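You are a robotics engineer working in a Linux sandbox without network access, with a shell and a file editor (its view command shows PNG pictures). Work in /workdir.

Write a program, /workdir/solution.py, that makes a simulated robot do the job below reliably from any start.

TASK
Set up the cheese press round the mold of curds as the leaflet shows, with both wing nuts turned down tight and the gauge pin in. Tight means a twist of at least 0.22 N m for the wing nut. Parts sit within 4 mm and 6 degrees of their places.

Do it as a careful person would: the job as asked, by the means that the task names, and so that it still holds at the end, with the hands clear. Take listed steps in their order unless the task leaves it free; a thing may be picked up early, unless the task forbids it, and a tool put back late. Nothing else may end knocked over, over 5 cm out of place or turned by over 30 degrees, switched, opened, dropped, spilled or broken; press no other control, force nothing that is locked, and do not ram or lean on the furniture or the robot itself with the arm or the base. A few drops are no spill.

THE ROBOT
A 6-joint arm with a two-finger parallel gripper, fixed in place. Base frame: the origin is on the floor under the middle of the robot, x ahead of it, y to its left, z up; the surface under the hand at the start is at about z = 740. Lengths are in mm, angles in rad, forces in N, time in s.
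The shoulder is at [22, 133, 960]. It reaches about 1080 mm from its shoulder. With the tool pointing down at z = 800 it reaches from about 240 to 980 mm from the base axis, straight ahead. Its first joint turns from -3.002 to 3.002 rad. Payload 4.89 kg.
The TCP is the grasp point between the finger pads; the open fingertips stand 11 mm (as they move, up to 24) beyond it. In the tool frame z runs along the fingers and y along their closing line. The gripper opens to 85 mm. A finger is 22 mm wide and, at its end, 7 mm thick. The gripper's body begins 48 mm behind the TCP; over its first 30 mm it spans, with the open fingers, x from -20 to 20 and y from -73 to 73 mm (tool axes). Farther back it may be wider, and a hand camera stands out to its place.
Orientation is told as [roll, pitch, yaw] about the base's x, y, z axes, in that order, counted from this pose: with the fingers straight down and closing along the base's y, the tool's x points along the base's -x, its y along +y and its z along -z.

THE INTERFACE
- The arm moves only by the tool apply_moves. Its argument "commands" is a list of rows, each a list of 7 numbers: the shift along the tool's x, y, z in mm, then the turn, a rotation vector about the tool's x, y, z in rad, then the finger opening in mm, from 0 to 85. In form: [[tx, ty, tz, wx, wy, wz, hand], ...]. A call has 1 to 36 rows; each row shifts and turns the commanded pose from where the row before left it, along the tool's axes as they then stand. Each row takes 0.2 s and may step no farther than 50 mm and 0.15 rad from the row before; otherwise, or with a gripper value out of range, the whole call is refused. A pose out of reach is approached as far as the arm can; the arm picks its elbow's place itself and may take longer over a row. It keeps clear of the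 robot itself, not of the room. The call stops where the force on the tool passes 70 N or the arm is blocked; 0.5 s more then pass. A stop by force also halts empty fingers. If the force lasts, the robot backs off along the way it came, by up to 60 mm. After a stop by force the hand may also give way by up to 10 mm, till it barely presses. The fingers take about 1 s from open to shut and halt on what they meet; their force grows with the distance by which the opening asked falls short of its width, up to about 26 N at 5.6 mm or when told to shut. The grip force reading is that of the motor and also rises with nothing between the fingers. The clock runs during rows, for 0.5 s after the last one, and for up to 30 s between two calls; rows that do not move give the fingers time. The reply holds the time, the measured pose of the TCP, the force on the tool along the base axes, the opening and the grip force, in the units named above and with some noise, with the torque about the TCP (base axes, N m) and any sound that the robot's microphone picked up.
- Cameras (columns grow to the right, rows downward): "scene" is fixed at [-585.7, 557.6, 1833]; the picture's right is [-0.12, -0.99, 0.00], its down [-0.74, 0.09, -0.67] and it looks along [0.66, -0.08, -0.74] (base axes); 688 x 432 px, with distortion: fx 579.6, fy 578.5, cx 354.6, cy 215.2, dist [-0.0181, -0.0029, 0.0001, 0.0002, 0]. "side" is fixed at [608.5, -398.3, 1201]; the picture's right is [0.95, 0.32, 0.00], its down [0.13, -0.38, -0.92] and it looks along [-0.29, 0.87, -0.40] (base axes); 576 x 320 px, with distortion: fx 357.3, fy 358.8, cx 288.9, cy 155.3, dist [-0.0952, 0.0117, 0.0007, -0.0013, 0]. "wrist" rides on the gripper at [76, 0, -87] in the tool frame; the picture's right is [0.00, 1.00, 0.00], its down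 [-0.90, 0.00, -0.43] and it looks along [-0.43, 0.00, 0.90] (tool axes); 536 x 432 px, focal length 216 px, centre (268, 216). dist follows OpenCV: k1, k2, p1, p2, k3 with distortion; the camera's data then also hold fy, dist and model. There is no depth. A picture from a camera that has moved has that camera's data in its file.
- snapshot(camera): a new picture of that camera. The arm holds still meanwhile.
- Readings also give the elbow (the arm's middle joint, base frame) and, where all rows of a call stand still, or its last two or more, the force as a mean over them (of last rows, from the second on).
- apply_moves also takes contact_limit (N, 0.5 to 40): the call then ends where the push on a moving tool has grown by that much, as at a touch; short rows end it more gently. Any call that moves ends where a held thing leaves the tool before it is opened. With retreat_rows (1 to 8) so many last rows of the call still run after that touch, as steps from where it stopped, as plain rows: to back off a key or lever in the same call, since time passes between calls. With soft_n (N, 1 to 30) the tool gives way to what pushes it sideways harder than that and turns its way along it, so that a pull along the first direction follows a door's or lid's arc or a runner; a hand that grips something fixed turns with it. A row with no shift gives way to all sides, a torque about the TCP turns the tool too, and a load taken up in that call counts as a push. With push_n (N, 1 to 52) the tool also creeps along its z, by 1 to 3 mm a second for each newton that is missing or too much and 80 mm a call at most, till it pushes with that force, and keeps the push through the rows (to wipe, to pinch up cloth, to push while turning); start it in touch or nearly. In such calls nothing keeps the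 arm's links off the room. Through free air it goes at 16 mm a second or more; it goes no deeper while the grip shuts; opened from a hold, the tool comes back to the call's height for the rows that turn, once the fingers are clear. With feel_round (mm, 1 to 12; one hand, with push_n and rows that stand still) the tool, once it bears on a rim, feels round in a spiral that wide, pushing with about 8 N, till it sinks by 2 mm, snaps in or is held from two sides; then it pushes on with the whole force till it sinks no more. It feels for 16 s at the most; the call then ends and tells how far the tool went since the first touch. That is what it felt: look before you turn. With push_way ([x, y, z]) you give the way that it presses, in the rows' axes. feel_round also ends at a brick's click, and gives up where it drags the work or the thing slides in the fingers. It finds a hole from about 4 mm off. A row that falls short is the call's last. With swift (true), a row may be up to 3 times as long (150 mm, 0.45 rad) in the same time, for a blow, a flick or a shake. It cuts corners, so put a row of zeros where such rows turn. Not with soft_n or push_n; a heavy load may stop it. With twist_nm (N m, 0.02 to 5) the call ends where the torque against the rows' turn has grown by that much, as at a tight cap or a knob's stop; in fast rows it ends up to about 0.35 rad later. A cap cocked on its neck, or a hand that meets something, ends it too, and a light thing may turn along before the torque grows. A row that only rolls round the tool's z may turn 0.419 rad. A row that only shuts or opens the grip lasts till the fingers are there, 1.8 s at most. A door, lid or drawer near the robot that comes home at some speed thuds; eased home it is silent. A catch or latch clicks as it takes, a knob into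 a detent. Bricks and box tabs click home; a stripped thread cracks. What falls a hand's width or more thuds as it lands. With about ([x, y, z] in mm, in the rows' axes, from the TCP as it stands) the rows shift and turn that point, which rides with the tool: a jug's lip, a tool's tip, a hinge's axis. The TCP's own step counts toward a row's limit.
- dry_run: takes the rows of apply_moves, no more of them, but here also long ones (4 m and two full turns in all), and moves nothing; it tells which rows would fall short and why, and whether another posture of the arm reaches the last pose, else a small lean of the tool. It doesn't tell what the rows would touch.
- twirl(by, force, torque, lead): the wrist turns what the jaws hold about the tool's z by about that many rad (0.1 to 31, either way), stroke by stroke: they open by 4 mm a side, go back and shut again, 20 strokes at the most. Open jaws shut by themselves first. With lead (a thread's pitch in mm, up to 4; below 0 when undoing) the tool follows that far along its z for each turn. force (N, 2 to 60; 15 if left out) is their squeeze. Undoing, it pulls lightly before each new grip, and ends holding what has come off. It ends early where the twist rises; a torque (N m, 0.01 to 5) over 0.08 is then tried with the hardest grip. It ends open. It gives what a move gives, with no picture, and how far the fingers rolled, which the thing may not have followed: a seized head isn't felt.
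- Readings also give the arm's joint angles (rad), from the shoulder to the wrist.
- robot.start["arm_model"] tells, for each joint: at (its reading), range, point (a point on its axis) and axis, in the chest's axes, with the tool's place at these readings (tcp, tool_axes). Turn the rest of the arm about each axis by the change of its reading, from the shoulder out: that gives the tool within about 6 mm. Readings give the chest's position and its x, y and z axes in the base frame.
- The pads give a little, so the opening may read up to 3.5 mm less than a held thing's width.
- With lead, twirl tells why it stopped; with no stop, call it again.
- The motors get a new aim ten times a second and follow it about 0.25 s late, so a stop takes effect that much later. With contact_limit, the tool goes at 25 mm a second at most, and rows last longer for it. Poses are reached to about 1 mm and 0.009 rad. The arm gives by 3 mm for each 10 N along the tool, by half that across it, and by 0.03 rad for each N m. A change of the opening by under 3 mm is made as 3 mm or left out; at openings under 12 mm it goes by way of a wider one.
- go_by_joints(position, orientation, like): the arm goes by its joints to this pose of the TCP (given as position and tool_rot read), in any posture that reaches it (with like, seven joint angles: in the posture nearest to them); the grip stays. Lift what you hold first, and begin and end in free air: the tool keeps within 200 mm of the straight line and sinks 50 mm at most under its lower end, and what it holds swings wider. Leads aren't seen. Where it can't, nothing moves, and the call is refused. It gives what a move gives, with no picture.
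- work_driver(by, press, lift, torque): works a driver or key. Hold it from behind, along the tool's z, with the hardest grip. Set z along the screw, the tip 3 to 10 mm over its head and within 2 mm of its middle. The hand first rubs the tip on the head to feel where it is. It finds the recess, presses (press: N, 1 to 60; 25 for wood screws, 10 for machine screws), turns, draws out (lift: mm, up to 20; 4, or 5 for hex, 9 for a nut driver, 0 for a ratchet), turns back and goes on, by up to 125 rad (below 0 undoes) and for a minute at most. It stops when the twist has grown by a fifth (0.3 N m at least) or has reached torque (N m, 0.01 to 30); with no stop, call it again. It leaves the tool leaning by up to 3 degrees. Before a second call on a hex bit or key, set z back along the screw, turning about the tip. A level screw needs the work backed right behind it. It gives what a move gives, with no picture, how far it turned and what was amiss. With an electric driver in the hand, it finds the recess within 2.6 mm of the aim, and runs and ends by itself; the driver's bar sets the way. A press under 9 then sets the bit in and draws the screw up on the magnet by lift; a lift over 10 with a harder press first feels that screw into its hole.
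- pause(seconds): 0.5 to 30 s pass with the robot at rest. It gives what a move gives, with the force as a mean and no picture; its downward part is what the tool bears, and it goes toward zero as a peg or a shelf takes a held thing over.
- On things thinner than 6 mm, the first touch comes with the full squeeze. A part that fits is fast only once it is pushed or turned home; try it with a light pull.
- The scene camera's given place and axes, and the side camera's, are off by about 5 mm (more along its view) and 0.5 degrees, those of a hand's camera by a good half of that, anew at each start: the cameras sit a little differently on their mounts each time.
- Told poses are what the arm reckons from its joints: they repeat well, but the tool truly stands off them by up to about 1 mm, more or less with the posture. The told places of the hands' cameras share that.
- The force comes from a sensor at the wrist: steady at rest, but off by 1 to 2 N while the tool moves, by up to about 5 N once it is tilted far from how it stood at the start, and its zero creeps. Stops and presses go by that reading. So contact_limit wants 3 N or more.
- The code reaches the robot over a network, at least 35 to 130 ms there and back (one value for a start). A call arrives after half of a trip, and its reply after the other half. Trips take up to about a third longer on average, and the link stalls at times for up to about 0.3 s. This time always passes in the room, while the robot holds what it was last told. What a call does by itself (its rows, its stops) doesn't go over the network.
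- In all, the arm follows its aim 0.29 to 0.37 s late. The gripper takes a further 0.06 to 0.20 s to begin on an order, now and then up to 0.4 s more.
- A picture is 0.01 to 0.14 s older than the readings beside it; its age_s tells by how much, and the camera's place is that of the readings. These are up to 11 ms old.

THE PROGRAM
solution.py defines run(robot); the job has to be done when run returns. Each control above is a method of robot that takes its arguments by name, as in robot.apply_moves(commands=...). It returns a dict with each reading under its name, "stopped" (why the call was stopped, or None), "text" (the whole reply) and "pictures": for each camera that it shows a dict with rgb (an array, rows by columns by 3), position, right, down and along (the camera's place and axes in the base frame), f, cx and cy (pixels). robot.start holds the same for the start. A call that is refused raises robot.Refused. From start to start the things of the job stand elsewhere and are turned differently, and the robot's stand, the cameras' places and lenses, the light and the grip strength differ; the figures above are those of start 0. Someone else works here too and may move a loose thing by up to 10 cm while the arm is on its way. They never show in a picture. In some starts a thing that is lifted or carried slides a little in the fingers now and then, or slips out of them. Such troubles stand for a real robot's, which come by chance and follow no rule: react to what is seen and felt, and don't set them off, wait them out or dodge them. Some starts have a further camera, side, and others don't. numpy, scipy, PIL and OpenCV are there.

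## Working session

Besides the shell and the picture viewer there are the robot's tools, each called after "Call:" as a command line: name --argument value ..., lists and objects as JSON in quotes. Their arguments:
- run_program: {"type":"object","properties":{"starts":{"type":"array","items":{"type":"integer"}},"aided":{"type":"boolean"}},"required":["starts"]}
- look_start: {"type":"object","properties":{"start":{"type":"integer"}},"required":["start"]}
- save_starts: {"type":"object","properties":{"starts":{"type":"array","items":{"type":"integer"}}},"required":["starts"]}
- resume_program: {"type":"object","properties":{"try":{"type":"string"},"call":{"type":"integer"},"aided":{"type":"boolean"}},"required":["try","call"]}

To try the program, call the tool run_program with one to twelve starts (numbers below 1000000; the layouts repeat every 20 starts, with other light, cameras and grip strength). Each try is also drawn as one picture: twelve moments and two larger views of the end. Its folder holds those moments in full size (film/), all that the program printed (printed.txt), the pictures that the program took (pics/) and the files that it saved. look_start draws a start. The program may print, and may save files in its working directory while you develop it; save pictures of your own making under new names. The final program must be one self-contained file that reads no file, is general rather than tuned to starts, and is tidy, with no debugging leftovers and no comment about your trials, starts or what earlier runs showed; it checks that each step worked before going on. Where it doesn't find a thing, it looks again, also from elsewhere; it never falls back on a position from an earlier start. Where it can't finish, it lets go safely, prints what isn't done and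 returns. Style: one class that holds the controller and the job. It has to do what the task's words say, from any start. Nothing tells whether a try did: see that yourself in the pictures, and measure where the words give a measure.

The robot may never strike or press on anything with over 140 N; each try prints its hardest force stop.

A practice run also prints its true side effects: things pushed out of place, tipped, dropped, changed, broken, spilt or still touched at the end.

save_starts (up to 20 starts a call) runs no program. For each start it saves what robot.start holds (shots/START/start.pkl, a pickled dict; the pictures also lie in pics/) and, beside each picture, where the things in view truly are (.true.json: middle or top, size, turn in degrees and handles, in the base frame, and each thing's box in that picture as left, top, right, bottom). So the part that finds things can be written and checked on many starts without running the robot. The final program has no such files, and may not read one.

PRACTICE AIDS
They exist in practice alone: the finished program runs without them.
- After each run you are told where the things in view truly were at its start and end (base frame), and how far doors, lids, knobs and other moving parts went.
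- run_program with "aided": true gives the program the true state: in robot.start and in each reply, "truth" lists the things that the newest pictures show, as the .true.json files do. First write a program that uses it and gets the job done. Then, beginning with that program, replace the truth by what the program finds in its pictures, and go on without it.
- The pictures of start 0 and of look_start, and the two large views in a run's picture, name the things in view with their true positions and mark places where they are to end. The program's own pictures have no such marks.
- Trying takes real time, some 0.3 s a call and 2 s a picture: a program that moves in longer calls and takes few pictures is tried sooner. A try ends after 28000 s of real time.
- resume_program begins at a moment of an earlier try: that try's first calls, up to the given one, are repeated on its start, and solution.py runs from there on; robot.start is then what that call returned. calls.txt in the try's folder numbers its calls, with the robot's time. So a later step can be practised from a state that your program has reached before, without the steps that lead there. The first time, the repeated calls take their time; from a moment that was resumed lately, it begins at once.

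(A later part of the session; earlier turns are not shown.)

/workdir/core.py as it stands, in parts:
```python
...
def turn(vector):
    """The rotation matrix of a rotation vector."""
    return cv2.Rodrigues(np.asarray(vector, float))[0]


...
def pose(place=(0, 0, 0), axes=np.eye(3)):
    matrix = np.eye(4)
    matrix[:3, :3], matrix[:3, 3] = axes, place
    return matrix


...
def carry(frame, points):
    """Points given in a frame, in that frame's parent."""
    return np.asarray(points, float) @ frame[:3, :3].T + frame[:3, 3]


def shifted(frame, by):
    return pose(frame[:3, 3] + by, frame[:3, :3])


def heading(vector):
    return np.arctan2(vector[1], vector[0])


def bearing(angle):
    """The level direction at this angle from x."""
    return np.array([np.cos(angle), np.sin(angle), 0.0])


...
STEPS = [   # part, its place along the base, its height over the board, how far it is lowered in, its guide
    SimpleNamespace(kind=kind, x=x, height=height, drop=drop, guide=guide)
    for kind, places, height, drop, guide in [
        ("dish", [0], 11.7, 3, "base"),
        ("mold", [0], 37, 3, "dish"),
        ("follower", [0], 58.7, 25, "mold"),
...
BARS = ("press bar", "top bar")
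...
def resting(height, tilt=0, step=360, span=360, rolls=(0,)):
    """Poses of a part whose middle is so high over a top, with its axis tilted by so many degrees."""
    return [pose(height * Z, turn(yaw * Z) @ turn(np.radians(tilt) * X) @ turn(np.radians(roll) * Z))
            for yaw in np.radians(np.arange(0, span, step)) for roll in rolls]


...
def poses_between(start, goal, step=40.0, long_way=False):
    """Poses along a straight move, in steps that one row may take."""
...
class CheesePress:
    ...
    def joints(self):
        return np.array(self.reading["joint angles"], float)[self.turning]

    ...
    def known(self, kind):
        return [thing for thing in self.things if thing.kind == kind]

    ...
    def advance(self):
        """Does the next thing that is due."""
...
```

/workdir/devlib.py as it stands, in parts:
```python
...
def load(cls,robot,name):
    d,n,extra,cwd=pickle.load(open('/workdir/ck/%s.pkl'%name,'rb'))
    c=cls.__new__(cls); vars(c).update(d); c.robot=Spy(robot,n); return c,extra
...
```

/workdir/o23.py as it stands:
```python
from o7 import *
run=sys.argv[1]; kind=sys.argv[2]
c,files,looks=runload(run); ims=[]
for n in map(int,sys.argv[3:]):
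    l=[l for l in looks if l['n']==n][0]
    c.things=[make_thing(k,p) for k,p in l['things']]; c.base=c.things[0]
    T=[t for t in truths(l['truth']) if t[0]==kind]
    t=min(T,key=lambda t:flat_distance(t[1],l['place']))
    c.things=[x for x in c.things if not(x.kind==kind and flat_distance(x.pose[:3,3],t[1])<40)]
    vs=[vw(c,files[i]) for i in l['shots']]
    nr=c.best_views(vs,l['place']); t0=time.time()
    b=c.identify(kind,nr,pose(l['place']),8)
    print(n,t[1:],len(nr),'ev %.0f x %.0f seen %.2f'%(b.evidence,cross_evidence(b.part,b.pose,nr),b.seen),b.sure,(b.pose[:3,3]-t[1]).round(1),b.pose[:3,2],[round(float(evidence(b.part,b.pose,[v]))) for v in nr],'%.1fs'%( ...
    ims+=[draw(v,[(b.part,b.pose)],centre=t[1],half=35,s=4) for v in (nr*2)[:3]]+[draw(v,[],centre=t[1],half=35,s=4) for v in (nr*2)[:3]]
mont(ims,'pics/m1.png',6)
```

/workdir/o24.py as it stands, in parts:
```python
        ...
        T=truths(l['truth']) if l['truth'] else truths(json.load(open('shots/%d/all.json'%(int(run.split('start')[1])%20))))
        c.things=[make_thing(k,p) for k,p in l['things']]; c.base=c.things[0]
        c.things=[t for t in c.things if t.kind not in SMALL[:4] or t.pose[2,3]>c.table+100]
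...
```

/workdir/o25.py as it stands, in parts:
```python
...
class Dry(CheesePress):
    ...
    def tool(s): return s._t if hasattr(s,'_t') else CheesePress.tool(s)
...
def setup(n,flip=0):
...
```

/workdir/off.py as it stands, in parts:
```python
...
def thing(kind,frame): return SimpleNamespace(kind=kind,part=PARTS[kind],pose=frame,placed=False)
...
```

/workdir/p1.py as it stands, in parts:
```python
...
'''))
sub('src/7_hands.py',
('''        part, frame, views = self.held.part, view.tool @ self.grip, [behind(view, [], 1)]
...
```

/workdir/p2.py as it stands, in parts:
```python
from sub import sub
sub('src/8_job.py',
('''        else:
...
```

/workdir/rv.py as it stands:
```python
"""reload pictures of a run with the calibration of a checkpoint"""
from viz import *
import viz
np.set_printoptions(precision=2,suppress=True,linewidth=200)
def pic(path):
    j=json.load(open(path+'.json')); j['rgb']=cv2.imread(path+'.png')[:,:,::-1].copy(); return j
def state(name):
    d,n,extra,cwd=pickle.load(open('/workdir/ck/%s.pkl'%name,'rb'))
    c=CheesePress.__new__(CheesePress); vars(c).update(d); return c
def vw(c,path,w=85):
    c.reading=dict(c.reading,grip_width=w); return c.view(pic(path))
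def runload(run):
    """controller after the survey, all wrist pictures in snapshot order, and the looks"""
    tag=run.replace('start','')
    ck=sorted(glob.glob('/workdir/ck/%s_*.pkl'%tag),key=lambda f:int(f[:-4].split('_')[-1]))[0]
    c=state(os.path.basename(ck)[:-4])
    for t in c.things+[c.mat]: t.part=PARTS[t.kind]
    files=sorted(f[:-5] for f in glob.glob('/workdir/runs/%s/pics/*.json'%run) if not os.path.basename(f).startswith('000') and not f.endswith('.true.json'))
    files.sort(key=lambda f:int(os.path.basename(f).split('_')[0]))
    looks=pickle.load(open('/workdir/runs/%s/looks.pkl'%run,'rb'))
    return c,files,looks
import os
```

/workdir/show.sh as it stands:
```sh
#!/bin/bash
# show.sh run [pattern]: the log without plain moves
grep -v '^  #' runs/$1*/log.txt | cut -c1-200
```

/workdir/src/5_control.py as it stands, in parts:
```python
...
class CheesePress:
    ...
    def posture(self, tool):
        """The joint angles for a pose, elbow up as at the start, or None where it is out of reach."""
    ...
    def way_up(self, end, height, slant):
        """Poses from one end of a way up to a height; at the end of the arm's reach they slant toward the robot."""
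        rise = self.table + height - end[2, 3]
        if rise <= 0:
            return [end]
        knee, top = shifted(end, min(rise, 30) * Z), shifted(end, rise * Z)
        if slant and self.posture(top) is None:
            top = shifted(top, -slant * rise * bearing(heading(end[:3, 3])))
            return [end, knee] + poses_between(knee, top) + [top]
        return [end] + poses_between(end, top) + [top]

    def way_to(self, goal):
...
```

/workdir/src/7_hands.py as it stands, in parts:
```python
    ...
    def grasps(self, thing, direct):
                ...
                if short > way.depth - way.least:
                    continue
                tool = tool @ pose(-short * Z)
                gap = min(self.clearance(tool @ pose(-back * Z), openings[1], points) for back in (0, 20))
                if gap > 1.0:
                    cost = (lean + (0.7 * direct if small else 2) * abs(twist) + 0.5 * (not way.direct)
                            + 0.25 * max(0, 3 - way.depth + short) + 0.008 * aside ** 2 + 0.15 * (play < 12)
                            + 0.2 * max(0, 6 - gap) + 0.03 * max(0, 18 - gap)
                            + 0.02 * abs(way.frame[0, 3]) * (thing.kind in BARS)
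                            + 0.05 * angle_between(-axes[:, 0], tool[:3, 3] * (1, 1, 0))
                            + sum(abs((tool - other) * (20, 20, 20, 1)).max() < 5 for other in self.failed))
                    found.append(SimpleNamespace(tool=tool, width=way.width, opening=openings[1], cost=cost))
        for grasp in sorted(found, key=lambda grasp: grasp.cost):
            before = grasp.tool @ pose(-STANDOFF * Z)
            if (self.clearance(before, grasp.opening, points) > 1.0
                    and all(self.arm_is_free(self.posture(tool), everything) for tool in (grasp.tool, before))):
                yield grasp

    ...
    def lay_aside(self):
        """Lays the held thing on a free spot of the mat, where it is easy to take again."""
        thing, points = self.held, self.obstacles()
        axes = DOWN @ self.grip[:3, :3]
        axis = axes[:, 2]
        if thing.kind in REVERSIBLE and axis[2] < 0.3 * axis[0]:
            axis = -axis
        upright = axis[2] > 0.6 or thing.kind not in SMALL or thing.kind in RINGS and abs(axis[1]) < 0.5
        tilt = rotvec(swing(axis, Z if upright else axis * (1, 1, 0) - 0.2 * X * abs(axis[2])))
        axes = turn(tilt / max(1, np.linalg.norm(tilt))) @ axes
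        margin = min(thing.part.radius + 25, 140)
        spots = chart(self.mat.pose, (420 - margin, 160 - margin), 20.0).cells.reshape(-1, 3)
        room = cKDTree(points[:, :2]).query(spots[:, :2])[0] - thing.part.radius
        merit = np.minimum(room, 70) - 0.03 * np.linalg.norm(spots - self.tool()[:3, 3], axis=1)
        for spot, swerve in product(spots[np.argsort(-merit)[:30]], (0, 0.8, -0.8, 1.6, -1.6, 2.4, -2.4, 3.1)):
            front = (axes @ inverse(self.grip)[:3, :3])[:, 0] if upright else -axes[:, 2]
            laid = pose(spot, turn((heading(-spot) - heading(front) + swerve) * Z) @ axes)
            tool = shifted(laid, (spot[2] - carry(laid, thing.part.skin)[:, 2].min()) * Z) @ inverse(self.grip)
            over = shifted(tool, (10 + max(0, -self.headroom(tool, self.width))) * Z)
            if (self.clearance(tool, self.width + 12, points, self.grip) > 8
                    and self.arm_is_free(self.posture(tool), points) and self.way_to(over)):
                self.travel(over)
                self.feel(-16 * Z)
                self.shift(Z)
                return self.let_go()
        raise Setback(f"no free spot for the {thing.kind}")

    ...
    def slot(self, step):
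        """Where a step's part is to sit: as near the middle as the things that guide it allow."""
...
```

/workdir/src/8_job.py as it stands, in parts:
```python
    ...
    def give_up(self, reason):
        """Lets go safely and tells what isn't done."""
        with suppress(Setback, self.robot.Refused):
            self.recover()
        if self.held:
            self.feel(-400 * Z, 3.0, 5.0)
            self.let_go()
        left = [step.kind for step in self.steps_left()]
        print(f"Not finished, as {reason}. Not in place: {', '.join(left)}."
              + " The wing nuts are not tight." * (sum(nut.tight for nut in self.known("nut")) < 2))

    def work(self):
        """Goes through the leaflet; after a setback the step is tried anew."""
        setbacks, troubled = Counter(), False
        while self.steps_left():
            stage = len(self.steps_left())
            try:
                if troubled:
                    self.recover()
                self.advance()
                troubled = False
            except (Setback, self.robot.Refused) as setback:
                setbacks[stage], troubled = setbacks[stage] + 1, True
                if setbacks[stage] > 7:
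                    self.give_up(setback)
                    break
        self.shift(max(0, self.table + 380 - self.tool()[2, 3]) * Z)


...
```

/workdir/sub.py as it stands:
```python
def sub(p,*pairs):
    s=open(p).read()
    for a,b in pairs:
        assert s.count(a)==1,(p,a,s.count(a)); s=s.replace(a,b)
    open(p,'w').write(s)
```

```bash
cd /workdir; cat > o27.py <<'E'
from o25 import *
for n in range(20):
    c=setup(n); c.notes=[]; out=[]
    pk=c.pick
    def pick(t,g): pk(t,g); out.append('%s r%.0f/%.0f j3=%.2f'%(t.kind,np.hypot(*t.pose[:2,3]),np.hypot(*g.tool[:2,3]),c.joints()[2]))
    c.pick=pick
    try:
        for _ in range(4): c.advance()
    except Setback as e: out.append(str(e))
    print(n,out)
E
python3 o27.py; python3 - <<'E'
import pickle,glob,json,numpy as np
for r in ['030_start48','030_start47','030_start58','030_start34','029_start23','029_start42']:
    n=int(r.split('start')[1]); 
    import os
    f=sorted(glob.glob('/workdir/ck/%s_*.pkl'%r.replace('start','')))[0]
    import sys; sys.path.insert(0,'/workdir')
    d=pickle.load(open(f,'rb'))[0]; st=pickle.load(open('/workdir/shots/%d/start.pkl'%(n%20),'rb'))
    print(r,d['arm'].chest[:3,3],st['chest position'],d['base'].pose[:3,3].round(),json.load(open('/workdir/shots/%d/all.json'%(n%20)))[0]['centre'])
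E
```

```text
0 ['dish r761/715 j3=1.50', 'mold r772/768 j3=1.22', 'follower r577/577 j3=1.93', 'pusher r686/686 j3=1.54']
1 ['dish r805/848 j3=0.94', 'mold r813/809 j3=1.08', 'follower r586/582 j3=2.05', 'pusher r785/791 j3=0.66']
2 ['dish r862/862 j3=0.95', 'mold r846/844 j3=0.92', 'follower r717/717 j3=1.53', 'pusher r702/702 j3=1.54']
3 ['dish r850/892 j3=0.67', 'mold r853/851 j3=0.88', 'follower r627/623 j3=1.94', 'pusher r717/717 j3=1.50']
4 ['dish r805/848 j3=0.94', 'mold r813/809 j3=1.08', 'follower r629/629 j3=1.79', 'pusher r745/752 j3=0.83']
5 ['dish r917/870 j3=0.81', 'mold r923/920 j3=0.27', 'follower r680/676 j3=1.76', 'pusher r852/852 j3=0.84']
6 ['dish r785/825 j3=1.07', 'mold r783/782 j3=1.22', 'follower r583/583 j3=1.93', 'pusher r640/640 j3=1.72']
7 ['dish r767/804 j3=1.18', 'mold r757/758 j3=1.33', 'follower r604/604 j3=1.88', 'pusher r662/662 j3=1.66']
8 ['dish r963/914 j3=0.48', 'mold r964/921 j3=0.23', 'follower r826/826 j3=1.05', 'pusher r809/802 j3=1.39']
9 ['dish r801/834 j3=1.06', 'mold r778/776 j3=1.25', 'follower r540/535 j3=2.31', 'pusher r625/625 j3=1.80']
10 ['dish r720/758 j3=1.36', 'mold r715/715 j3=1.49', 'follower r543/543 j3=2.06', 'pusher r566/562 j3=2.08']
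11 ['dish r942/892 j3=0.69', 'mold r938/927 j3=0.22', 'no free way for the arm']
12 ['dish r942/892 j3=0.69', 'mold r938/927 j3=0.21', 'no free way for the arm']
13 ['dish r896/890 j3=0.74', 'mold r894/893 j3=0.60', 'follower r694/694 j3=1.58', 'pusher r837/840 j3=0.82']
14 ['dish r814/851 j3=0.96', 'mold r801/801 j3=1.13', 'follower r566/562 j3=2.16', 'pusher r649/649 j3=1.72']
15 ['dish r829/784 j3=1.23', 'mold r843/839 j3=0.88', 'follower r616/612 j3=1.94', 'pusher r722/722 j3=1.42']
16 ['dish r801/834 j3=1.06', 'mold r778/776 j3=1.25', 'follower r595/595 j3=1.92', 'pusher r708/712 j3=1.24']
17 ['dish r805/786 j3=1.23', 'mold r885/885 j3=0.60', 'follower r644/644 j3=1.74', 'pusher r691/686 j3=1.70']
18 ['dish r829/784 j3=1.23', 'mold r843/839 j3=0.88', 'follower r699/699 j3=1.54', 'pusher r784/784 j3=1.15']
19 ['dish r704/739 j3=1.45', 'mold r689/689 j3=1.56', 'follower r445/445 j3=2.33', 'pusher r537/531 j3=2.22']
030_start48 [-1.0e-01 -2.0e-01  9.6e+02] [-0.0, 0.0, 960.2] [467. 706. 778.] [467.0, 707.0, 853.0]
030_start47 [ -0.    0.  959.9] [-0.0, 0.0, 960.1] [467. 495. 778.] [467.0, 495.0, 853.0]
030_start58 [ 1.0e-01 -0.0e+00  9.6e+02] [0.2, 0.1, 959.9] [361. 601. 779.] [361.0, 601.0, 853.0]
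030_start34 [-1.000e-01 -1.000e-01  9.601e+02] [0.1, 0.0, 960.1] [502. 531. 779.] [502.0, 530.0, 853.0]
029_start23 [ 0.000e+00 -1.000e-01  9.601e+02] [-0.0, -0.0, 960.1] [431. 601. 778.] [431.0, 601.0, 853.0]
029_start42 [1.0e-01 1.0e-01 9.6e+02] [0.1, 0.0, 959.9] [574. 581. 779.] [573.0, 582.0, 853.0]
```

```bash
cd /workdir; python3 - <<'E'
from sub import sub
sub('src/5_control.py',
('''        knee, top = shifted(end, min(rise, 30) * Z), shifted(end, rise * Z)
        if slant and self.posture(top) is None:
            top = shifted(top, -slant * rise * bearing(heading(end[:3, 3])))
            return [end, knee] + poses_between(knee, top) + [top]
        return [end] + poses_between(end, top) + [top]
''','''        knee, top = [end], shifted(end, rise * Z)
        if slant and self.posture(top) is None:
            knee += [shifted(end, 30 * Z)] * (rise > 30 and self.posture(shifted(end, 45 * Z)) is not None)
            top = shifted(top, -slant * rise * bearing(heading(end[:3, 3])))
        return knee + poses_between(knee[-1], top) + [top]
'''))
sub('src/7_hands.py',
('''                            + 0.02 * abs(way.frame[0, 3]) * (thing.kind in BARS)
''','''                            + 0.02 * abs(way.frame[0, 3]) * (thing.kind in BARS)
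                            + 0.008 * max(0, np.hypot(*carry(tool, -250 * Z)[:2]) - 850)
'''))
E
python3 build.py; python3 o27.py | grep -E '^(3|5|8|11|12|13|17) '; cat > o30.py <<'E'
from o25 import *
c=setup(6); c.notes=[]
for step in STEPS[:12]:
    t=next(t for t in c.known(step.kind) if not t.step); t.pose=c.slot(step).pose; t.step=step
t=c.known('nut')[0]
for yaw in (0,0.8,1.6,2.4):
  t.step=None; t.pose=c.base.pose@pose((460,-131,-38),turn(yaw*Z))@resting(10.5,180)[0]; c.things=[x for x in c.things if x.kind!='nut']+[t]
  def pick(t,g): print('nut axis',t.pose[:3,2],'x',t.pose[:3,0],'w',g.width,'cost %.2f'%g.cost,g.tool[:3,2],g.tool[:3,1]); Dry.pick(c,t,g)
  c.pick=pick
  try: c.advance(); print('ok')
  except Setback as e: print(e)
E
python3 o30.py
```

```text
3 ['dish r850/791 j3=1.24', 'mold r853/846 j3=0.87', 'follower r627/623 j3=1.94', 'pusher r717/717 j3=1.50']
5 ['dish r917/853 j3=0.93', 'mold r923/880 j3=0.67', 'follower r680/676 j3=1.76', 'pusher r852/852 j3=0.84']
8 ['dish r963/899 j3=0.64', 'mold r964/921 j3=0.23', 'follower r826/826 j3=1.05', 'pusher r809/802 j3=1.39']
11 ['dish r942/879 j3=0.80', 'mold r938/896 j3=0.58', 'follower r803/803 j3=1.17', 'pusher r736/730 j3=1.64']
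12 ['dish r942/879 j3=0.80', 'mold r938/896 j3=0.58', 'follower r741/737 j3=1.55', 'pusher r901/903 j3=0.48']
13 ['dish r896/847 j3=0.96', 'mold r894/852 j3=0.87', 'follower r694/694 j3=1.58', 'pusher r837/840 j3=0.82']
17 ['dish r805/786 j3=1.23', 'mold r885/848 j3=0.88', 'follower r644/644 j3=1.74', 'pusher r691/686 j3=1.70']
nut axis [-0. -0. -1.] x [ 0.71 -0.71  0.  ] w 16.6 cost 0.55 [-0. -0. -1.] [ 0.71  0.71 -0.  ]
nut axis [ 0.77 -0.34 -0.54] x [-0.49  0.22 -0.84] w 16.6 cost 0.59 [-0.04  0.02 -1.  ] [0.4  0.91 0.  ]
nut axis [0.93 0.37 0.  ] x [ 0.  0. -1.] w 16.6 cost 0.50 [ 0.  0. -1.] [-0.37  0.93  0.  ]
nut axis [0.93 0.37 0.  ] x [ 0.  0. -1.] w 16.6 cost 0.50 [ 0.  0. -1.] [-0.37  0.93  0.  ]
no grip on the nut would do
nut axis [ 0. -0. -1.] x [1.   0.01 0.  ] w 42 cost 0.55 [ 0.  0. -1.] [-1.   -0.01 -0.  ]
nut axis [ 0.77 -0.34 -0.54] x [ 0.4   0.91 -0.  ] w 42 cost 0.09 [ 0. -0. -1.] [ 0.4   0.91 -0.  ]
nut axis [0.93 0.37 0.  ] x [-0.37  0.93 -0.  ] w 42 cost 1.10 [-0. -0. -1.] [-0.37  0.93 -0.  ]
ok
nut axis [ 0. -0. -1.] x [0.69 0.73 0.  ] w 42 cost 0.11 [ 0.  0. -1.] [-0.69 -0.73 -0.  ]
nut axis [ 0.77 -0.34 -0.54] x [ 0.4   0.91 -0.  ] w 42 cost 0.09 [ 0. -0. -1.] [0.4  0.91 0.  ]
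nut axis [0.93 0.37 0.  ] x [-0.37  0.93 -0.  ] w 42 cost 1.10 [-0. -0. -1.] [-0.37  0.93  0.  ]
ok
nut axis [ 0.  0. -1.] x [-0.04  1.    0.  ] w 42 cost 0.61 [ 0.  0. -1.] [-0.04  1.    0.  ]
nut axis [ 0.77 -0.34 -0.54] x [-0.4  -0.91 -0.  ] w 42 cost 0.09 [ 0. -0. -1.] [0.4  0.91 0.  ]
nut axis [0.93 0.37 0.  ] x [ 0.37 -0.93 -0.  ] w 42 cost 1.10 [-0. -0. -1.] [-0.37  0.93  0.  ]
ok
```

```bash
cd /workdir; python3 - <<'E'
from sub import sub
sub('src/7_hands.py',
('''        axes = turn(tilt / max(1, np.linalg.norm(tilt))) @ axes
''','''        if thing.kind != "nut" or abs(axes[1, 1]) < 0.7:        # held by its hub, a nut would land on one wing
            axes = turn(tilt / max(1, np.linalg.norm(tilt))) @ axes
'''))
sub('src/8_job.py',
("with suppress(Setback, self.robot.Refused):","with suppress(Setback, ValueError, self.robot.Refused):"),
("except (Setback, self.robot.Refused) as setback:","except (Setback, ValueError, self.robot.Refused) as setback:"))
E
sed -i "s/c.base=c.things\[0\]/c.base=c.known('base')[0]/" o19.py o23.py o24.py
python3 build.py tdev.py; python3 o30.py | grep -v axis; export OMP_NUM_THREADS=1; python3 o25.py 5 8 & python3 o25.py 11 12; wait; python3 o9.py m1 030_start47 2>&1 | tail -12
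```

```text
ok
ok
ok
ok
11 27s 1277 top bar: cost0.9/w28 | collar: cost0.8/w22 | nut: cost1.2/w42 short0/z-0.0 | nut: cost1.2/w42 short0/z0.0
5 28s 1331 top bar: cost0.6/w28 | collar: cost1.0/w22 | nut: cost1.2/w42 short0/z-0.0 | nut: cost1.7/w42 short0/z0.0
8 25s 1397 mold: cost0.6/w4 | seat: cost1.3/w26 short6/z-0.7 | spring: cost1.1/w17 short6/z-0.0 | top bar: cost1.8/w28 | nut: cost1.8/w42 short0/z0.0 | nut: cost1.2/w42 short0/z0.0
12 27s 1330 pusher: cost1.1/w54 | top bar: cost0.6/w28 | nut: cost1.1/w42 short0/z0.0 | nut: cost1.3/w42 short0/z-0.0
BAD  47 seat0 d1 n2-> seat t79 ev22 x0 e[  9.    0.7 -97.7] 2nd spring14
BAD  47 spring0 d2 n2-> seat t79 ev40 x-2 e[  -8.3   -0.4 -118.5] 2nd collar38
BAD  47 nut0 d1 n2-> collar t79 ev29 x-2 e[  -7.    -2.8 -172.1] 2nd seat22
BAD  47 seat0 d94 n2-> nut t167 ev18 x-9 e[   3.1    6.2 -100.2] 2nd spring17
BAD  47 spring0 d95 n2-> nut t16 ev31 x-4 e[   1.4    5.7 -121.8] 2nd collar27
BAD  47 collar0 d95 n2-> spring t76 ev32 x-9 e[   4.9   -1.2 -151.2] 2nd nut14
BAD  47 seat0 d95 n2-> spring t71 ev22 x-11 e[ 10.6   2.7 -97.2] 2nd collar8
BAD  47 spring0 d96 n2-> spring t76 ev31 x-10 e[   6.9   -1.  -119.5] 2nd seat18
BAD  47 collar0 d94 n2-> seat t77 ev32 x-2 e[  -2.7   11.4 -149.5] 2nd nut32
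BAD  47 nut0 d95 n2-> seat t90 ev20 x-1 e[   7.7   -3.6 -164.2] 2nd nut19
BAD  47 nut0 d95 n2-> spring t76 ev30 x-10 e[   6.    -0.9 -165.8] 2nd collar25
94 cases 0.95 s each
```

Call:
run_program --starts '[78,32,39,41]' --aided true

```text
start 78: the program ran to its end; ended at 1168 s after 623 calls; force stops 0; side effects: none; picture: runs/031_start78/film.png
truly, at the start (base frame, mm): cheese press base middle [361.0, 601.0, 853.0], turned -45.0 degrees; whey dish middle [230.0, 795.0, 763.0], turned -45.0 degrees; curd mold middle [88.0, 838.0, 784.0], turned -45.0 degrees; follower disc middle [117.0, 689.0, 766.0], turned -45.0 degrees; pusher block middle [-32.0, 783.0, 771.0], turned -25.0 degrees; press bar middle [255.0, 495.0, 760.0], turned -45.0 degrees; top bar middle [626.0, 456.0, 758.0], turned -45.0 degrees; spring seat middle [474.0, 337.0, 756.0], turned 152.0 degrees; press spring middle [566.0, 409.0, 768.0], turned -69.0 degrees; brass collar middle [519.0, 158.0, 751.0], turned 0.0 degrees; spring seat middle [381.0, 297.0, 752.0], turned 10.0 degrees; press spring middle [639.0, 286.0, 768.0], turned 18.0 degrees; brass collar middle [511.0, 268.0, 756.0], turned 40.0 degrees; gauge pin middle [530.0, 240.0, 792.0], turned -45.0 degrees; wing nut middle [439.0, 254.0, 760.0], turned 9.0 degrees; wing nut middle [557.0, 190.0, 750.0], turned -65.0 degrees
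truly, at the end (base frame, mm): cheese press base middle [361.0, 601.0, 853.0], turned -45.0 degrees; whey dish middle [360.0, 601.0, 790.0], turned -133.0 degrees; curd mold middle [361.0, 601.0, 815.0], turned -48.0 degrees; follower disc middle [362.0, 602.0, 837.0], turned -48.0 degrees; pusher block middle [361.0, 602.0, 850.0], turned -29.0 degrees; press bar middle [361.0, 602.0, 877.0], turned -45.0 degrees; top bar middle [360.0, 602.0, 931.0], turned -45.0 degrees; spring seat middle [428.0, 534.0, 889.0], turned 154.0 degrees; press spring middle [293.0, 669.0, 909.0], turned -10.0 degrees; brass collar middle [427.0, 534.0, 941.0], turned 2.0 degrees; spring seat middle [293.0, 668.0, 889.0], turned 179.0 degrees; press spring middle [426.0, 534.0, 909.0], turned 25.0 degrees; brass collar middle [293.0, 668.0, 941.0], turned 126.0 degrees; gauge pin middle [360.0, 601.0, 925.0], turned -35.0 degrees; wing nut middle [428.0, 534.0, 955.0], turned 64.0 degrees; wing nut middle [294.0, 669.0, 955.0], turned 108.0 degrees
real 5135 s, cpu 79 s, setbacks []

start 32: the program crashed; ended at 1978 s after 894 calls; force stops 0; side effects: none; picture: runs/031_start32/film.png
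truly, at the start (base frame, mm): cheese press base middle [502.0, 672.0, 853.0], turned -45.0 degrees; whey dish middle [371.0, 866.0, 763.0], turned -45.0 degrees; curd mold middle [230.0, 909.0, 784.0], turned -45.0 degrees; follower disc middle [143.0, 727.0, 762.0], turned -69.0 degrees; pusher block middle [109.0, 894.0, 767.0], turned 82.0 degrees; press bar middle [363.0, 588.0, 760.0], turned -51.0 degrees; top bar middle [721.0, 559.0, 758.0], turned 3.0 degrees; spring seat middle [698.0, 381.0, 756.0], turned -57.0 degrees; press spring middle [677.0, 422.0, 768.0], turned -69.0 degrees; brass collar middle [619.0, 343.0, 756.0], turned 18.0 degrees; spring seat middle [771.0, 322.0, 744.0], turned -141.0 degrees; press spring middle [569.0, 362.0, 768.0], turned 139.0 degrees; brass collar middle [515.0, 385.0, 756.0], turned 154.0 degrees; gauge pin middle [672.0, 311.0, 792.0], turned -45.0 degrees; wing nut middle [582.0, 406.0, 760.0], turned -53.0 degrees; wing nut middle [537.0, 288.0, 749.0], turned 126.0 degrees
truly, at the end (base frame, mm): cheese press base middle [502.0, 671.0, 853.0], turned -45.0 degrees; whey dish middle [500.0, 672.0, 790.0], turned -21.0 degrees; curd mold middle [499.0, 673.0, 815.0], turned -56.0 degrees; follower disc middle [498.0, 673.0, 837.0], turned -77.0 degrees; pusher block middle [497.0, 672.0, 851.0], turned 25.0 degrees; press bar middle [501.0, 672.0, 878.0], turned -45.0 degrees; top bar middle [502.0, 671.0, 932.0], turned -45.0 degrees; spring seat middle [435.0, 738.0, 890.0], turned 10.0 degrees; press spring middle [568.0, 604.0, 910.0], turned -46.0 degrees; brass collar middle [568.0, 604.0, 942.0], turned 41.0 degrees; spring seat middle [569.0, 603.0, 890.0], turned -103.0 degrees; press spring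 middle [434.0, 738.0, 910.0], turned -140.0 degrees; brass collar middle [435.0, 738.0, 942.0], turned -120.0 degrees; gauge pin middle [672.0, 311.0, 792.0], turned -45.0 degrees; wing nut middle [569.0, 604.0, 958.0], turned 160.0 degrees; wing nut middle [644.0, 725.0, 754.0], turned -99.0 degrees
ind
    self.search([kind], self.overview())
    ~~~~~~~~~~~^^^^^^^^^^^^^^^^^^^^^^^^^
  File "solution.py", line 1190, in search
    close = self.look_at(place)
  File "/workdir/devlib.py", line 119, in noted
    first=len(c.robot.shots); views=look(c,place,*a,**k)
                                    ~~~~^^^^^^^^^^^^^^^^
  File "solution.py", line 994, in look_at
    and self.arm_is_free(self.posture(tool), points) and self.way_to(tool)):
                                                         ~~~~~~~~~~~^^^^^^
  File "solution.py", line 948, in way_to
    up, down = self.way_up(start, height, slant), self.way_up(goal, height, slant)[::-1]
                                                  ~~~~~~~~~~~^^^^^^^^^^^^^^^^^^^^^
  File "solution.py", line 923, in way_up
    knee += [shifted(end, 30 * Z)] * (rise > 30 and self.posture(shifted(end, 45 * Z)) is not None)
            ~~~~~~~~~~~~~~~~~~~~~~~^~~~~~~~~~~~~~~~~~~~~~~~~~~~~~~~~~~~~~~~~~~~~~~~~~~~~~~~~~~~~~~~
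TypeError: can't multiply sequence by non-int of type 'numpy.bool'

During handling of the above exception, another exception occurred:

Traceback (most recent call last):
  File "solution.py", line 1665, in work
    self.advance()
    ~~~~~~~~~~~~^^
  File "/workdir/devlib.py", line 99, in stepped
    raise G['Setback'](str(e))
RuntimeError: can't multiply sequence by non-int of type 'numpy.bool'

During handling of the above exception, another exception occurred:

Traceback (most recent call last):
  File "solution.py", line 1682, in run
    devlib.drive(globals(),robot,limit=9500,most=9)
    ~~~~~~~~~~~~^^^^^^^^^^^^^^^^^^^^^^^^^^^^^^^^^^^
  File "/workdir/devlib.py", line 107, in drive
    try: c.work()
         ~~~~~~^^
  File "/workdir/devlib.py", line 50, in g
    try: return f(*a,**k)
                ~^^^^^^^^
  File "solution.py", line 1670, in work
    self.give_up(setback)
    ~~~~~~~~~~~~^^^^^^^^^
  File "/workdir/devlib.py", line 50, in g
    try: return f(*a,**k)
                ~^^^^^^^^
  File "solution.py", line 1655, in give_up
    + " The wing nuts are not tight." * (sum(nut.tight for nut in self.known("nut")) < 2))
      ~~~~~~~~~~~~~~~~~~~~~~~~~~~~~~~~^~~~~~~~~~~~~~~~~~~~~~~~~~~~~~~~~~~~~~~~~~~~~~~~~~~
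TypeError: can't multiply sequence by non-int of type 'numpy.bool'

start 39: the program ran to its end; ended at 1097 s after 604 calls; force stops 0; side effects: none; picture: runs/031_start39/film.png
truly, at the start (base frame, mm): cheese press base middle [467.0, 424.0, 853.0], turned -45.0 degrees; whey dish middle [336.0, 619.0, 763.0], turned -45.0 degrees; curd mold middle [194.0, 661.0, 784.0], turned -45.0 degrees; follower disc middle [200.0, 398.0, 764.0], turned -38.0 degrees; pusher block middle [60.0, 534.0, 767.0], turned 172.0 degrees; press bar middle [407.0, 265.0, 760.0], turned -24.0 degrees; top bar middle [718.0, 311.0, 758.0], turned 145.0 degrees; spring seat middle [496.0, 51.0, 744.0], turned 104.0 degrees; press spring middle [602.0, 146.0, 768.0], turned 165.0 degrees; brass collar middle [471.0, 117.0, 744.0], turned -21.0 degrees; spring seat middle [616.0, 224.0, 756.0], turned -160.0 degrees; press spring middle [787.0, 158.0, 768.0], turned -89.0 degrees; brass collar middle [544.0, 10.0, 744.0], turned 80.0 degrees; gauge pin middle [636.0, 64.0, 792.0], turned -45.0 degrees; wing nut middle [602.0, -14.0, 748.0], turned -58.0 degrees; wing nut middle [694.0, 209.0, 760.0], turned 130.0 degrees
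truly, at the end (base frame, mm): cheese press base middle [466.0, 423.0, 853.0], turned -45.0 degrees; whey dish middle [467.0, 423.0, 790.0], turned -110.0 degrees; curd mold middle [466.0, 422.0, 815.0], turned -98.0 degrees; follower disc middle [467.0, 423.0, 837.0], turned -22.0 degrees; pusher block middle [467.0, 423.0, 850.0], turned 80.0 degrees; press bar middle [466.0, 423.0, 877.0], turned -44.0 degrees; top bar middle [465.0, 423.0, 931.0], turned 135.0 degrees; spring seat middle [533.0, 356.0, 889.0], turned 148.0 degrees; press spring middle [399.0, 489.0, 909.0], turned -178.0 degrees; brass collar middle [398.0, 490.0, 941.0], turned 30.0 degrees; spring seat middle [398.0, 490.0, 889.0], turned -126.0 degrees; press spring middle [534.0, 356.0, 909.0], turned -73.0 degrees; brass collar middle [533.0, 357.0, 941.0], turned 105.0 degrees; gauge pin middle [465.0, 423.0, 925.0], turned 24.0 degrees; wing nut middle [533.0, 357.0, 955.0], turned 101.0 degrees; wing nut middle [398.0, 490.0, 955.0], turned 80.0 degrees
real 4698 s, cpu 88 s, setbacks []

start 41: the program ran to its end; ended at 1250 s after 716 calls; force stops 0; side effects: none; picture: runs/031_start41/film.png
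truly, at the start (base frame, mm): cheese press base middle [396.0, 566.0, 853.0], turned -45.0 degrees; whey dish middle [265.0, 760.0, 763.0], turned -45.0 degrees; curd mold middle [124.0, 803.0, 784.0], turned -45.0 degrees; follower disc middle [87.0, 580.0, 764.0], turned 153.0 degrees; pusher block middle [6.0, 785.0, 768.0], turned 117.0 degrees; press bar middle [337.0, 422.0, 760.0], turned -34.0 degrees; top bar middle [661.0, 421.0, 758.0], turned -45.0 degrees; spring seat middle [675.0, 244.0, 753.0], turned 40.0 degrees; press spring middle [454.0, 301.0, 768.0], turned 149.0 degrees; brass collar middle [637.0, 282.0, 756.0], turned 127.0 degrees; spring seat middle [598.0, 416.0, 756.0], turned 120.0 degrees; press spring middle [554.0, 158.0, 768.0], turned 135.0 degrees; brass collar middle [706.0, 304.0, 756.0], turned -94.0 degrees; gauge pin middle [566.0, 205.0, 792.0], turned -45.0 degrees; wing nut middle [445.0, 197.0, 749.0], turned -175.0 degrees; wing nut middle [648.0, 198.0, 749.0], turned -89.0 degrees
truly, at the end (base frame, mm): cheese press base middle [397.0, 566.0, 853.0], turned -45.0 degrees; whey dish middle [396.0, 566.0, 790.0], turned -66.0 degrees; curd mold middle [396.0, 566.0, 815.0], turned -46.0 degrees; follower disc middle [396.0, 565.0, 837.0], turned 153.0 degrees; pusher block middle [397.0, 565.0, 850.0], turned 30.0 degrees; press bar middle [397.0, 567.0, 877.0], turned -45.0 degrees; top bar middle [397.0, 567.0, 931.0], turned -45.0 degrees; spring seat middle [464.0, 499.0, 889.0], turned 100.0 degrees; press spring middle [330.0, 633.0, 909.0], turned 149.0 degrees; brass collar middle [329.0, 634.0, 941.0], turned -172.0 degrees; spring seat middle [330.0, 634.0, 889.0], turned 161.0 degrees; press spring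 middle [463.0, 499.0, 909.0], turned -165.0 degrees; brass collar middle [464.0, 498.0, 941.0], turned -45.0 degrees; gauge pin middle [397.0, 568.0, 925.0], turned 27.0 degrees; wing nut middle [464.0, 498.0, 955.0], turned 69.0 degrees; wing nut middle [330.0, 633.0, 955.0], turned 116.0 degrees
real 5283 s, cpu 97 s, setbacks ['the press bar is not in its place', 'the top bar is no longer where it was', 'something is in the way of the fingers', 'something is in the way of the fingers']
```

```bash
cd /workdir; ./show.sh 031_start32 | cut -c1-170 | sed -n '1,/check press bar/p' | grep -v -E 'scan|reach'
```

```text
#13 calibrate_camera 740.62 [499.83 671.92 778.62] [ 2.85 -0.89  0.38] (0.77 0.77 0.78 0.75)
#35 survey [ -1.73 -35.27 -26.01] () ((seat err[-1.4  0.1  0.6] T0 ev75 t0) (pin err[-1.6  0.4 30.7] T0 ev87 t1) (seat err[-1.5  0.3  0.6] T0 ev83 t0) (collar err[-1.6  0
#35 advance dish 77.10 179.17 27.55
#41 find dish 0.62 479.15 [369.62 866.12 763.61] axis 1.00 err[-1.4  0.1  0.6] T0 True
#49 pick dish z [-0.  0. -1.] seen 0.63 w 4 4.00 grip [ 0.4  63.5  23.42]
#49 take dish 0 0.30
#51 study_grip dish True 0.33 0.62 [ 0.15 -0.39 -0.  ] [-0.38 -0.18  4.68] [ 1.75  0.09 -0.01]
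#53 study_grip dish False 0.62 0.63 [ 0.06 -0.01 -0.03] [ 0.11 -0.09 -0.24] [ 0.28 -0.15 -0.  ]
#53 shows_press True 478.72
#55 study_grip dish False 0.66 0.66 [ 0.14 -0.18 -0.04] [ 0.18 -0.25 -0.25] [ 0.25  0.08 -0.  ]
#55 shows_press False -2.65
#59 follow_base 0.79 False
#61 study_grip dish False 0.66 0.66 [ 0.05 -0.19  0.06] [-0.01  0.04  0.56] [ 0.27 -0.48  0.  ]
#63 study_grip dish False 0.68 0.68 [ 0.13 -0.32  0.07] [ 0.05 -0.13  0.52] [ 0.22 -0.2   0.  ]
#63 study_slot 0.66 [[ 1.34 -0.64 -0.02]]
#63 aim dish 0 [-0.    0.04 -1.  ]
#68 tap [501. 608.] 7 -1.50 (-0.78 [-0.25  0.29])
#68 lower dish 0 -0.78
#74 check dish 0.59 0.42 [-0.81  0.89 -1.13] [ 0.19  0.56 11.68] err[-0.7 -0.5  0.3] T0
#74 advance dish 147.70 374.09 33.49
#80 find mold 0.72 368.10 [228.69 908.28 785.11] axis 1.00 err[-1.3 -0.7  1.1] T0 True
#88 pick mold z [-0.  0. -1.] seen 0.65 w 4 3.60 grip [ 0.17 43.5  36.87]
#88 take mold 0 0.42
#90 study_grip mold False 0.56 0.63 [-0.38 -0.86  0.14] [-0.69 -0.48  1.46] [ 0.12 -0.61  0.  ]
#90 shows_press True 868.88
#92 study_grip mold False 0.65 0.74 [-0.15 -1.06  0.23] [-0.47 -0.56  1.39] [ 0.27 -0.43  0.  ]
#92 shows_press True 485.74
#92 study_slot 0.60 [[-0.86  0.12 -0.  ]]
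#92 aim mold 0 [-0.01  0.01 -1.  ]
#96 tap [488. 631.] 7 -1.50 (0.47 [0.46 0.28])
#96 lower mold 0 0.47
#102 check mold 0.67 0.58 [-0.68  0.7  -0.7 ] [-1.64 -0.42 37.  ] err[-0.7  0.1  0.6] T0
#102 advance mold 201.10 496.46 36.93
#108 find follower 0.71 194.33 [142.03 726.65 762.22] axis 0.98 err[-1.  -0.3  0.2] T12 True
#115 pick follower z [ 0.13  0.16 -0.98] seen 0.65 w 25 25.60 grip [-0.34  0.   21.14]
#115 take follower 0 0.40
#117 study_grip follower False 0.61 0.61 [ 0.29 -0.12  0.  ] [ 0.21 -0.11  0.41] [ 0.28 -0.43  0.  ]
#117 shows_press True 1101.53
#119 study_grip follower False 0.64 0.64 [ 0.17 -0.06  0.03] [ 0.01 -0.06  0.89] [ 0.26 -0.95  0.  ]
#119 shows_press True 841.96
#119 study_slot 0.68 [[-0.12 -0.33 -0.  ]]
#119 aim follower 0 [-0.01 -0.   -1.  ]
#124 tap [499. 672.] 29 -1.50 (-0.09 [0.09 0.12])
#124 lower follower 0 -0.09
#130 check follower 0.69 0.40 [-1.25 -0.02 -0.72] [-1.87 -1.52 58.7 ] err[-1.6 -0.5  0.3] T0
#130 advance follower 243.70 605.71 39.05
#136 find pusher 0.68 120.16 [108.29 893.95 766.38] axis 0.94 err[-0.7 -0.  -0.6] T20 True
#144 pick pusher z [ 0.23  0.02 -0.97] seen 0.72 w 54 53.50 grip [ 2.2   0.   22.06]
#144 take pusher 0 1.10
#146 study_grip pusher False 0.77 0.78 [0.35 0.02 0.03] [0.19 0.01 0.28] [ 0.44 -1.05 -0.11]
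#146 shows_press True 1302.62
#148 study_grip pusher False 0.74 0.74 [0.49 0.01 0.02] [0.34 0.   0.21] [ 0.49 -0.84 -0.12]
#148 shows_press True 765.91
#148 study_slot 0.41 [[-0.83 -0.53 -0.  ]]
#148 aim pusher 0 [ 0.21  0.13 -0.97]
#152 tap [495. 670.] 23 -1.50 (-0.87 [0.29 0.32])
#152 lower pusher 0 -0.87
#158 check pusher 0.74 0.64 [-0.63  0.72 -0.38] [-2.65 -2.1  73.  ] err[-1.6  0.6  0.6] T0
#158 advance pusher 291.00 731.12 41.90
#164 find press bar 0.86 456.41 [362.03 588.09 760.61] axis 1.00 err[-1.   0.1  0.6] T0 True
#172 pick press bar z [-0.  0. -1.] seen 0.89 w 34 34.00 grip [ 0.18  0.   17.95]
#172 take press bar 0 0.39
#174 study_grip press bar False 0.71 0.80 [1.21 0.08 0.07] [1.4  0.04 1.45] [0.01 0.58 0.04]
#174 shows_press True 409.43
#174 study_slot 0.68 [[ 1.22 -0.56 -0.  ] [ 0.32 -0.44 -0.  ]]
#174 aim press bar 0 [ 0.  0. -1.]
#179 tap [500. 673.] 88 -1.50 (83.27 [0.82 0.01])
#184 tap [500. 672.] 87.27 -1.50 (-0.03 [0.3  0.27])
#184 lower press bar 1 -0.03
#190 check press bar 0.84 0.74 [-0.11 -0.6  -1.03] [  1.25  -0.31 100.  ] err[-1.6  0.1  0.6] T0
```

```bash
cd /workdir; ./show.sh 031_start32 | cut -c1-170 | sed -n '/check collar/,$p' | grep -v -E 'reach|^ |Traceback|^$|TypeError' | sed -n '14,75p'; for r in runs/02[89]* runs/03*; do echo $r $(grep -E 'check (dish|mold|follower|pusher) ' $r/log.txt | sed -E 's/.*check ([a-z]+) .*\] \[ *([-0-9.]+) +([-0-9.]+) .*\] err\[ *([-0-9.]+) +([-0-9.]+).*/\1(\2,\3)/'); done
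```

```text
#399 find nut 0.59 74.10 [535.06 288.59 748.59] axis 0.00 err[-1.9  0.6 -0.4] T90 True
#409 pick nut z [-0. -0. -1.] seen 0.43 w 42 42.00 grip [ 3.51 -0.   14.6 ]
#409 take nut 0 1.11
#411 study_grip nut False 0.47 0.56 [-1.02  0.04  0.02] [-2.35 -0.04  2.04] [-0.21  4.26  0.31]
#411 shows_press False -118.57
#415 follow_base 0.66 False
#417 study_grip nut False 0.49 0.57 [-0.87  0.14  0.02] [-2.56 -0.03  2.25] [-0.17  4.2   0.4 ]
#417 study_slot 0.21 [[0. 0. 0.]]
#417 aim nut 0 [0.69 0.73 0.  ]
#420 tap [553.88 597.52] 10 -3 (2.94 [0.06 0.21])
#424 tap [557. 594.] 6.94 -2.06 (3.04 [-0.25 -0.19])
#428 tap [558. 595.] 6.94 -2.06 (1.64 [ 0.49 -0.79])
#432 tap [558. 594.] 5.64 -2.06 (2.44 [-0.03  0.12])
#435 tap [559. 595.] 6.44 -2.06 (2.74 [-0.27  0.1 ])
#438 tap [557. 596.] 6.74 -2.06 (1.34 [ 1.74 -1.91])
#442 tap [557. 595.] 5.34 -2.06 (4.14 [-0.22 -0.07])
#446 tap [557. 596.] 6.94 -2.06 (4.34 [ 0.25 -0.07])
#446 lower nut 6 4.14
#452 check nut 0.50 0.46 [-1.73  1.42  0.74] [ 92.78  -0.22 182.5 ] err[-0.6 -0.4 -2.9] T8
#456 stroke -1.76 3.14 0.01 3.14 False
#458 stroke -1.77 2.51 0.00 5.66 False
#464 follow_base 0.68 False
#464 turn_down FAILED[the nut hasn't taken hold on its rod] False False err[ -78.4 -118.6  206. ] T82
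#464 advance FAILED[the nut hasn't taken hold on its rod] nut 827.80 2802.68 67.23
#466 recover ?
#472 find nut 0.58 66.83 [578.96 407.88 760.15] axis -0.00 err[-1.  -0.1  0.2] T90 True
#482 pick nut z [-0. -0. -1.] seen 0.55 w 42 40.70 grip [ 2.16 -0.   14.76]
#482 take nut 0 1.67
#485 study_grip nut False 0.51 0.53 [1.04 0.15 0.02] [0.11 0.05 1.5 ] [0.01 0.68 0.35]
#485 shows_press False -130.22
#489 follow_base 0.65 False
#491 study_grip nut False 0.51 0.53 [1.05 0.05 0.02] [ 0.36 -0.07  1.55] [-0.18  2.07  0.75]
#491 study_slot 0.14 [[0. 0. 0.]]
#491 aim nut 0 [0.87 0.49 0.  ]
#495 tap [552.06 601.76] 10 -3 (4.15 [-0.1  -0.11])
#498 tap [554. 598.] 8.15 -0.85 (4.02 [0.19 0.09])
#502 tap [555. 597.] 8.02 -0.85 (1.02 [-3.97  1.26])
#502 lower nut 1 1.02
#508 check nut 0.56 0.46 [ 0.37 -0.98  0.09] [ 95.95  -0.43 182.5 ] err[-1.5  0.2  0.1] T0
#513 stroke -1.79 3.15 0.02 3.15 False
#515 stroke -1.78 3.13 0.06 6.28 False
#517 stroke -1.78 3.14 0.02 9.42 False
#519 stroke -1.79 3.14 0.03 12.55 False
#521 stroke -1.78 3.13 0.01 15.69 False
#523 stroke -1.79 3.14 0.04 18.83 False
#525 turn_down True False err[-1.5  0.2 -0.6] T0
#525 advance nut 955.00 3846.27 71.94
#531 scan [93. -0.] (nut)
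#541 find FAILED[can't multiply sequence by non-int of type 'numpy.bool'] nut ? ? ? axis ? ? False
#541 take FAILED[can't multiply sequence by non-int of type 'numpy.bool'] nut ? ?
#541 advance FAILED[can't multiply sequence by non-int of type 'numpy.bool'] nut 976.90 3915.82 76.03
#543 recover ?
#559 scan [ 71. 122.] (nut)
#565 scan [-139.    0.] (nut)
#571 scan [ 214. -256.] (nut)
#577 scan [485.  76.] (nut)
#583 scan [538.  -8.] (nut)
#589 scan [-500. -247.] (nut)
#595 scan [  31. -243.] (nut)
#601 scan [ 457. -206.] (nut)
#607 scan [ 304. -119.] (nut)
#614 scan [-139.   39.] (nut)
runs/028_start22 dish(0.64,-0.97) mold(0.45,-0.38) follower(1.12,-0.21) pusher(0.46,-1.69)
runs/028_start24 dish(-0.06,0.59) mold(-0.44,0.18) follower(0.51,-0.14) pusher(-1.,-0.41)
runs/028_start46 dish(1.3,0.77) mold(0.92,-0.19) follower(0.89,-0.47) pusher(0.18,-0.97)
runs/028_start57 dish(0.9,0.87) mold(0.04,-0.47) follower(-0.01,0.19) pusher(-1.38,1.24)
runs/029_start23 dish(0.43,0.29) mold(0.21,1.23) follower(1.21,0.22) pusher(-0.3,0.16)
runs/029_start42 dish(0.59,-0.42) mold(0.4,-0.5) follower(1.32,-0.78) pusher(0.24,-0.26)
runs/029_start66 dish(-0.2,-1.03) mold(1.13,0.3) follower(1.69,-0.31) pusher(-0.27,0.73)
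runs/029_start77 dish(0.16,-0.19) mold(-0.27,0.5) follower(0.35,-0.34) pusher(-1.54,-0.65)
runs/030_start34 dish(0.68,0.32) mold(-0.31,1.79) follower(0.54,0.14) pusher(-1.56,0.94)
runs/030_start47 dish(0.18,0.24) mold(-0.3,-0.39) follower(0.29,0.57) pusher(-1.26,-0.68)
runs/030_start48 dish(0.74,0.) mold(0.19,-0.25) follower(0.72,-1.42) pusher(0.09,-0.94)
runs/030_start58 dish(0.5,-0.07) mold(-0.67,1.16) follower(-0.18,0.43) pusher(-0.07,-0.33)
runs/031_start32 dish(0.19,0.56) mold(-1.64,-0.42) follower(-1.87,-1.52) pusher(-2.65,-2.1)
runs/031_start39 dish(0.93,0.48) mold(0.36,0.08) follower(0.67,0.63) pusher(-0.27,0.51)
runs/031_start41 dish(-0.19,-0.2) mold(-0.4,-0.13) follower(0.76,-1.42) pusher(1.1,-0.6)
runs/031_start78 dish(0.39,-0.92) mold(0.12,-0.26) follower(1.18,0.44) pusher(0.41,0.67)
```

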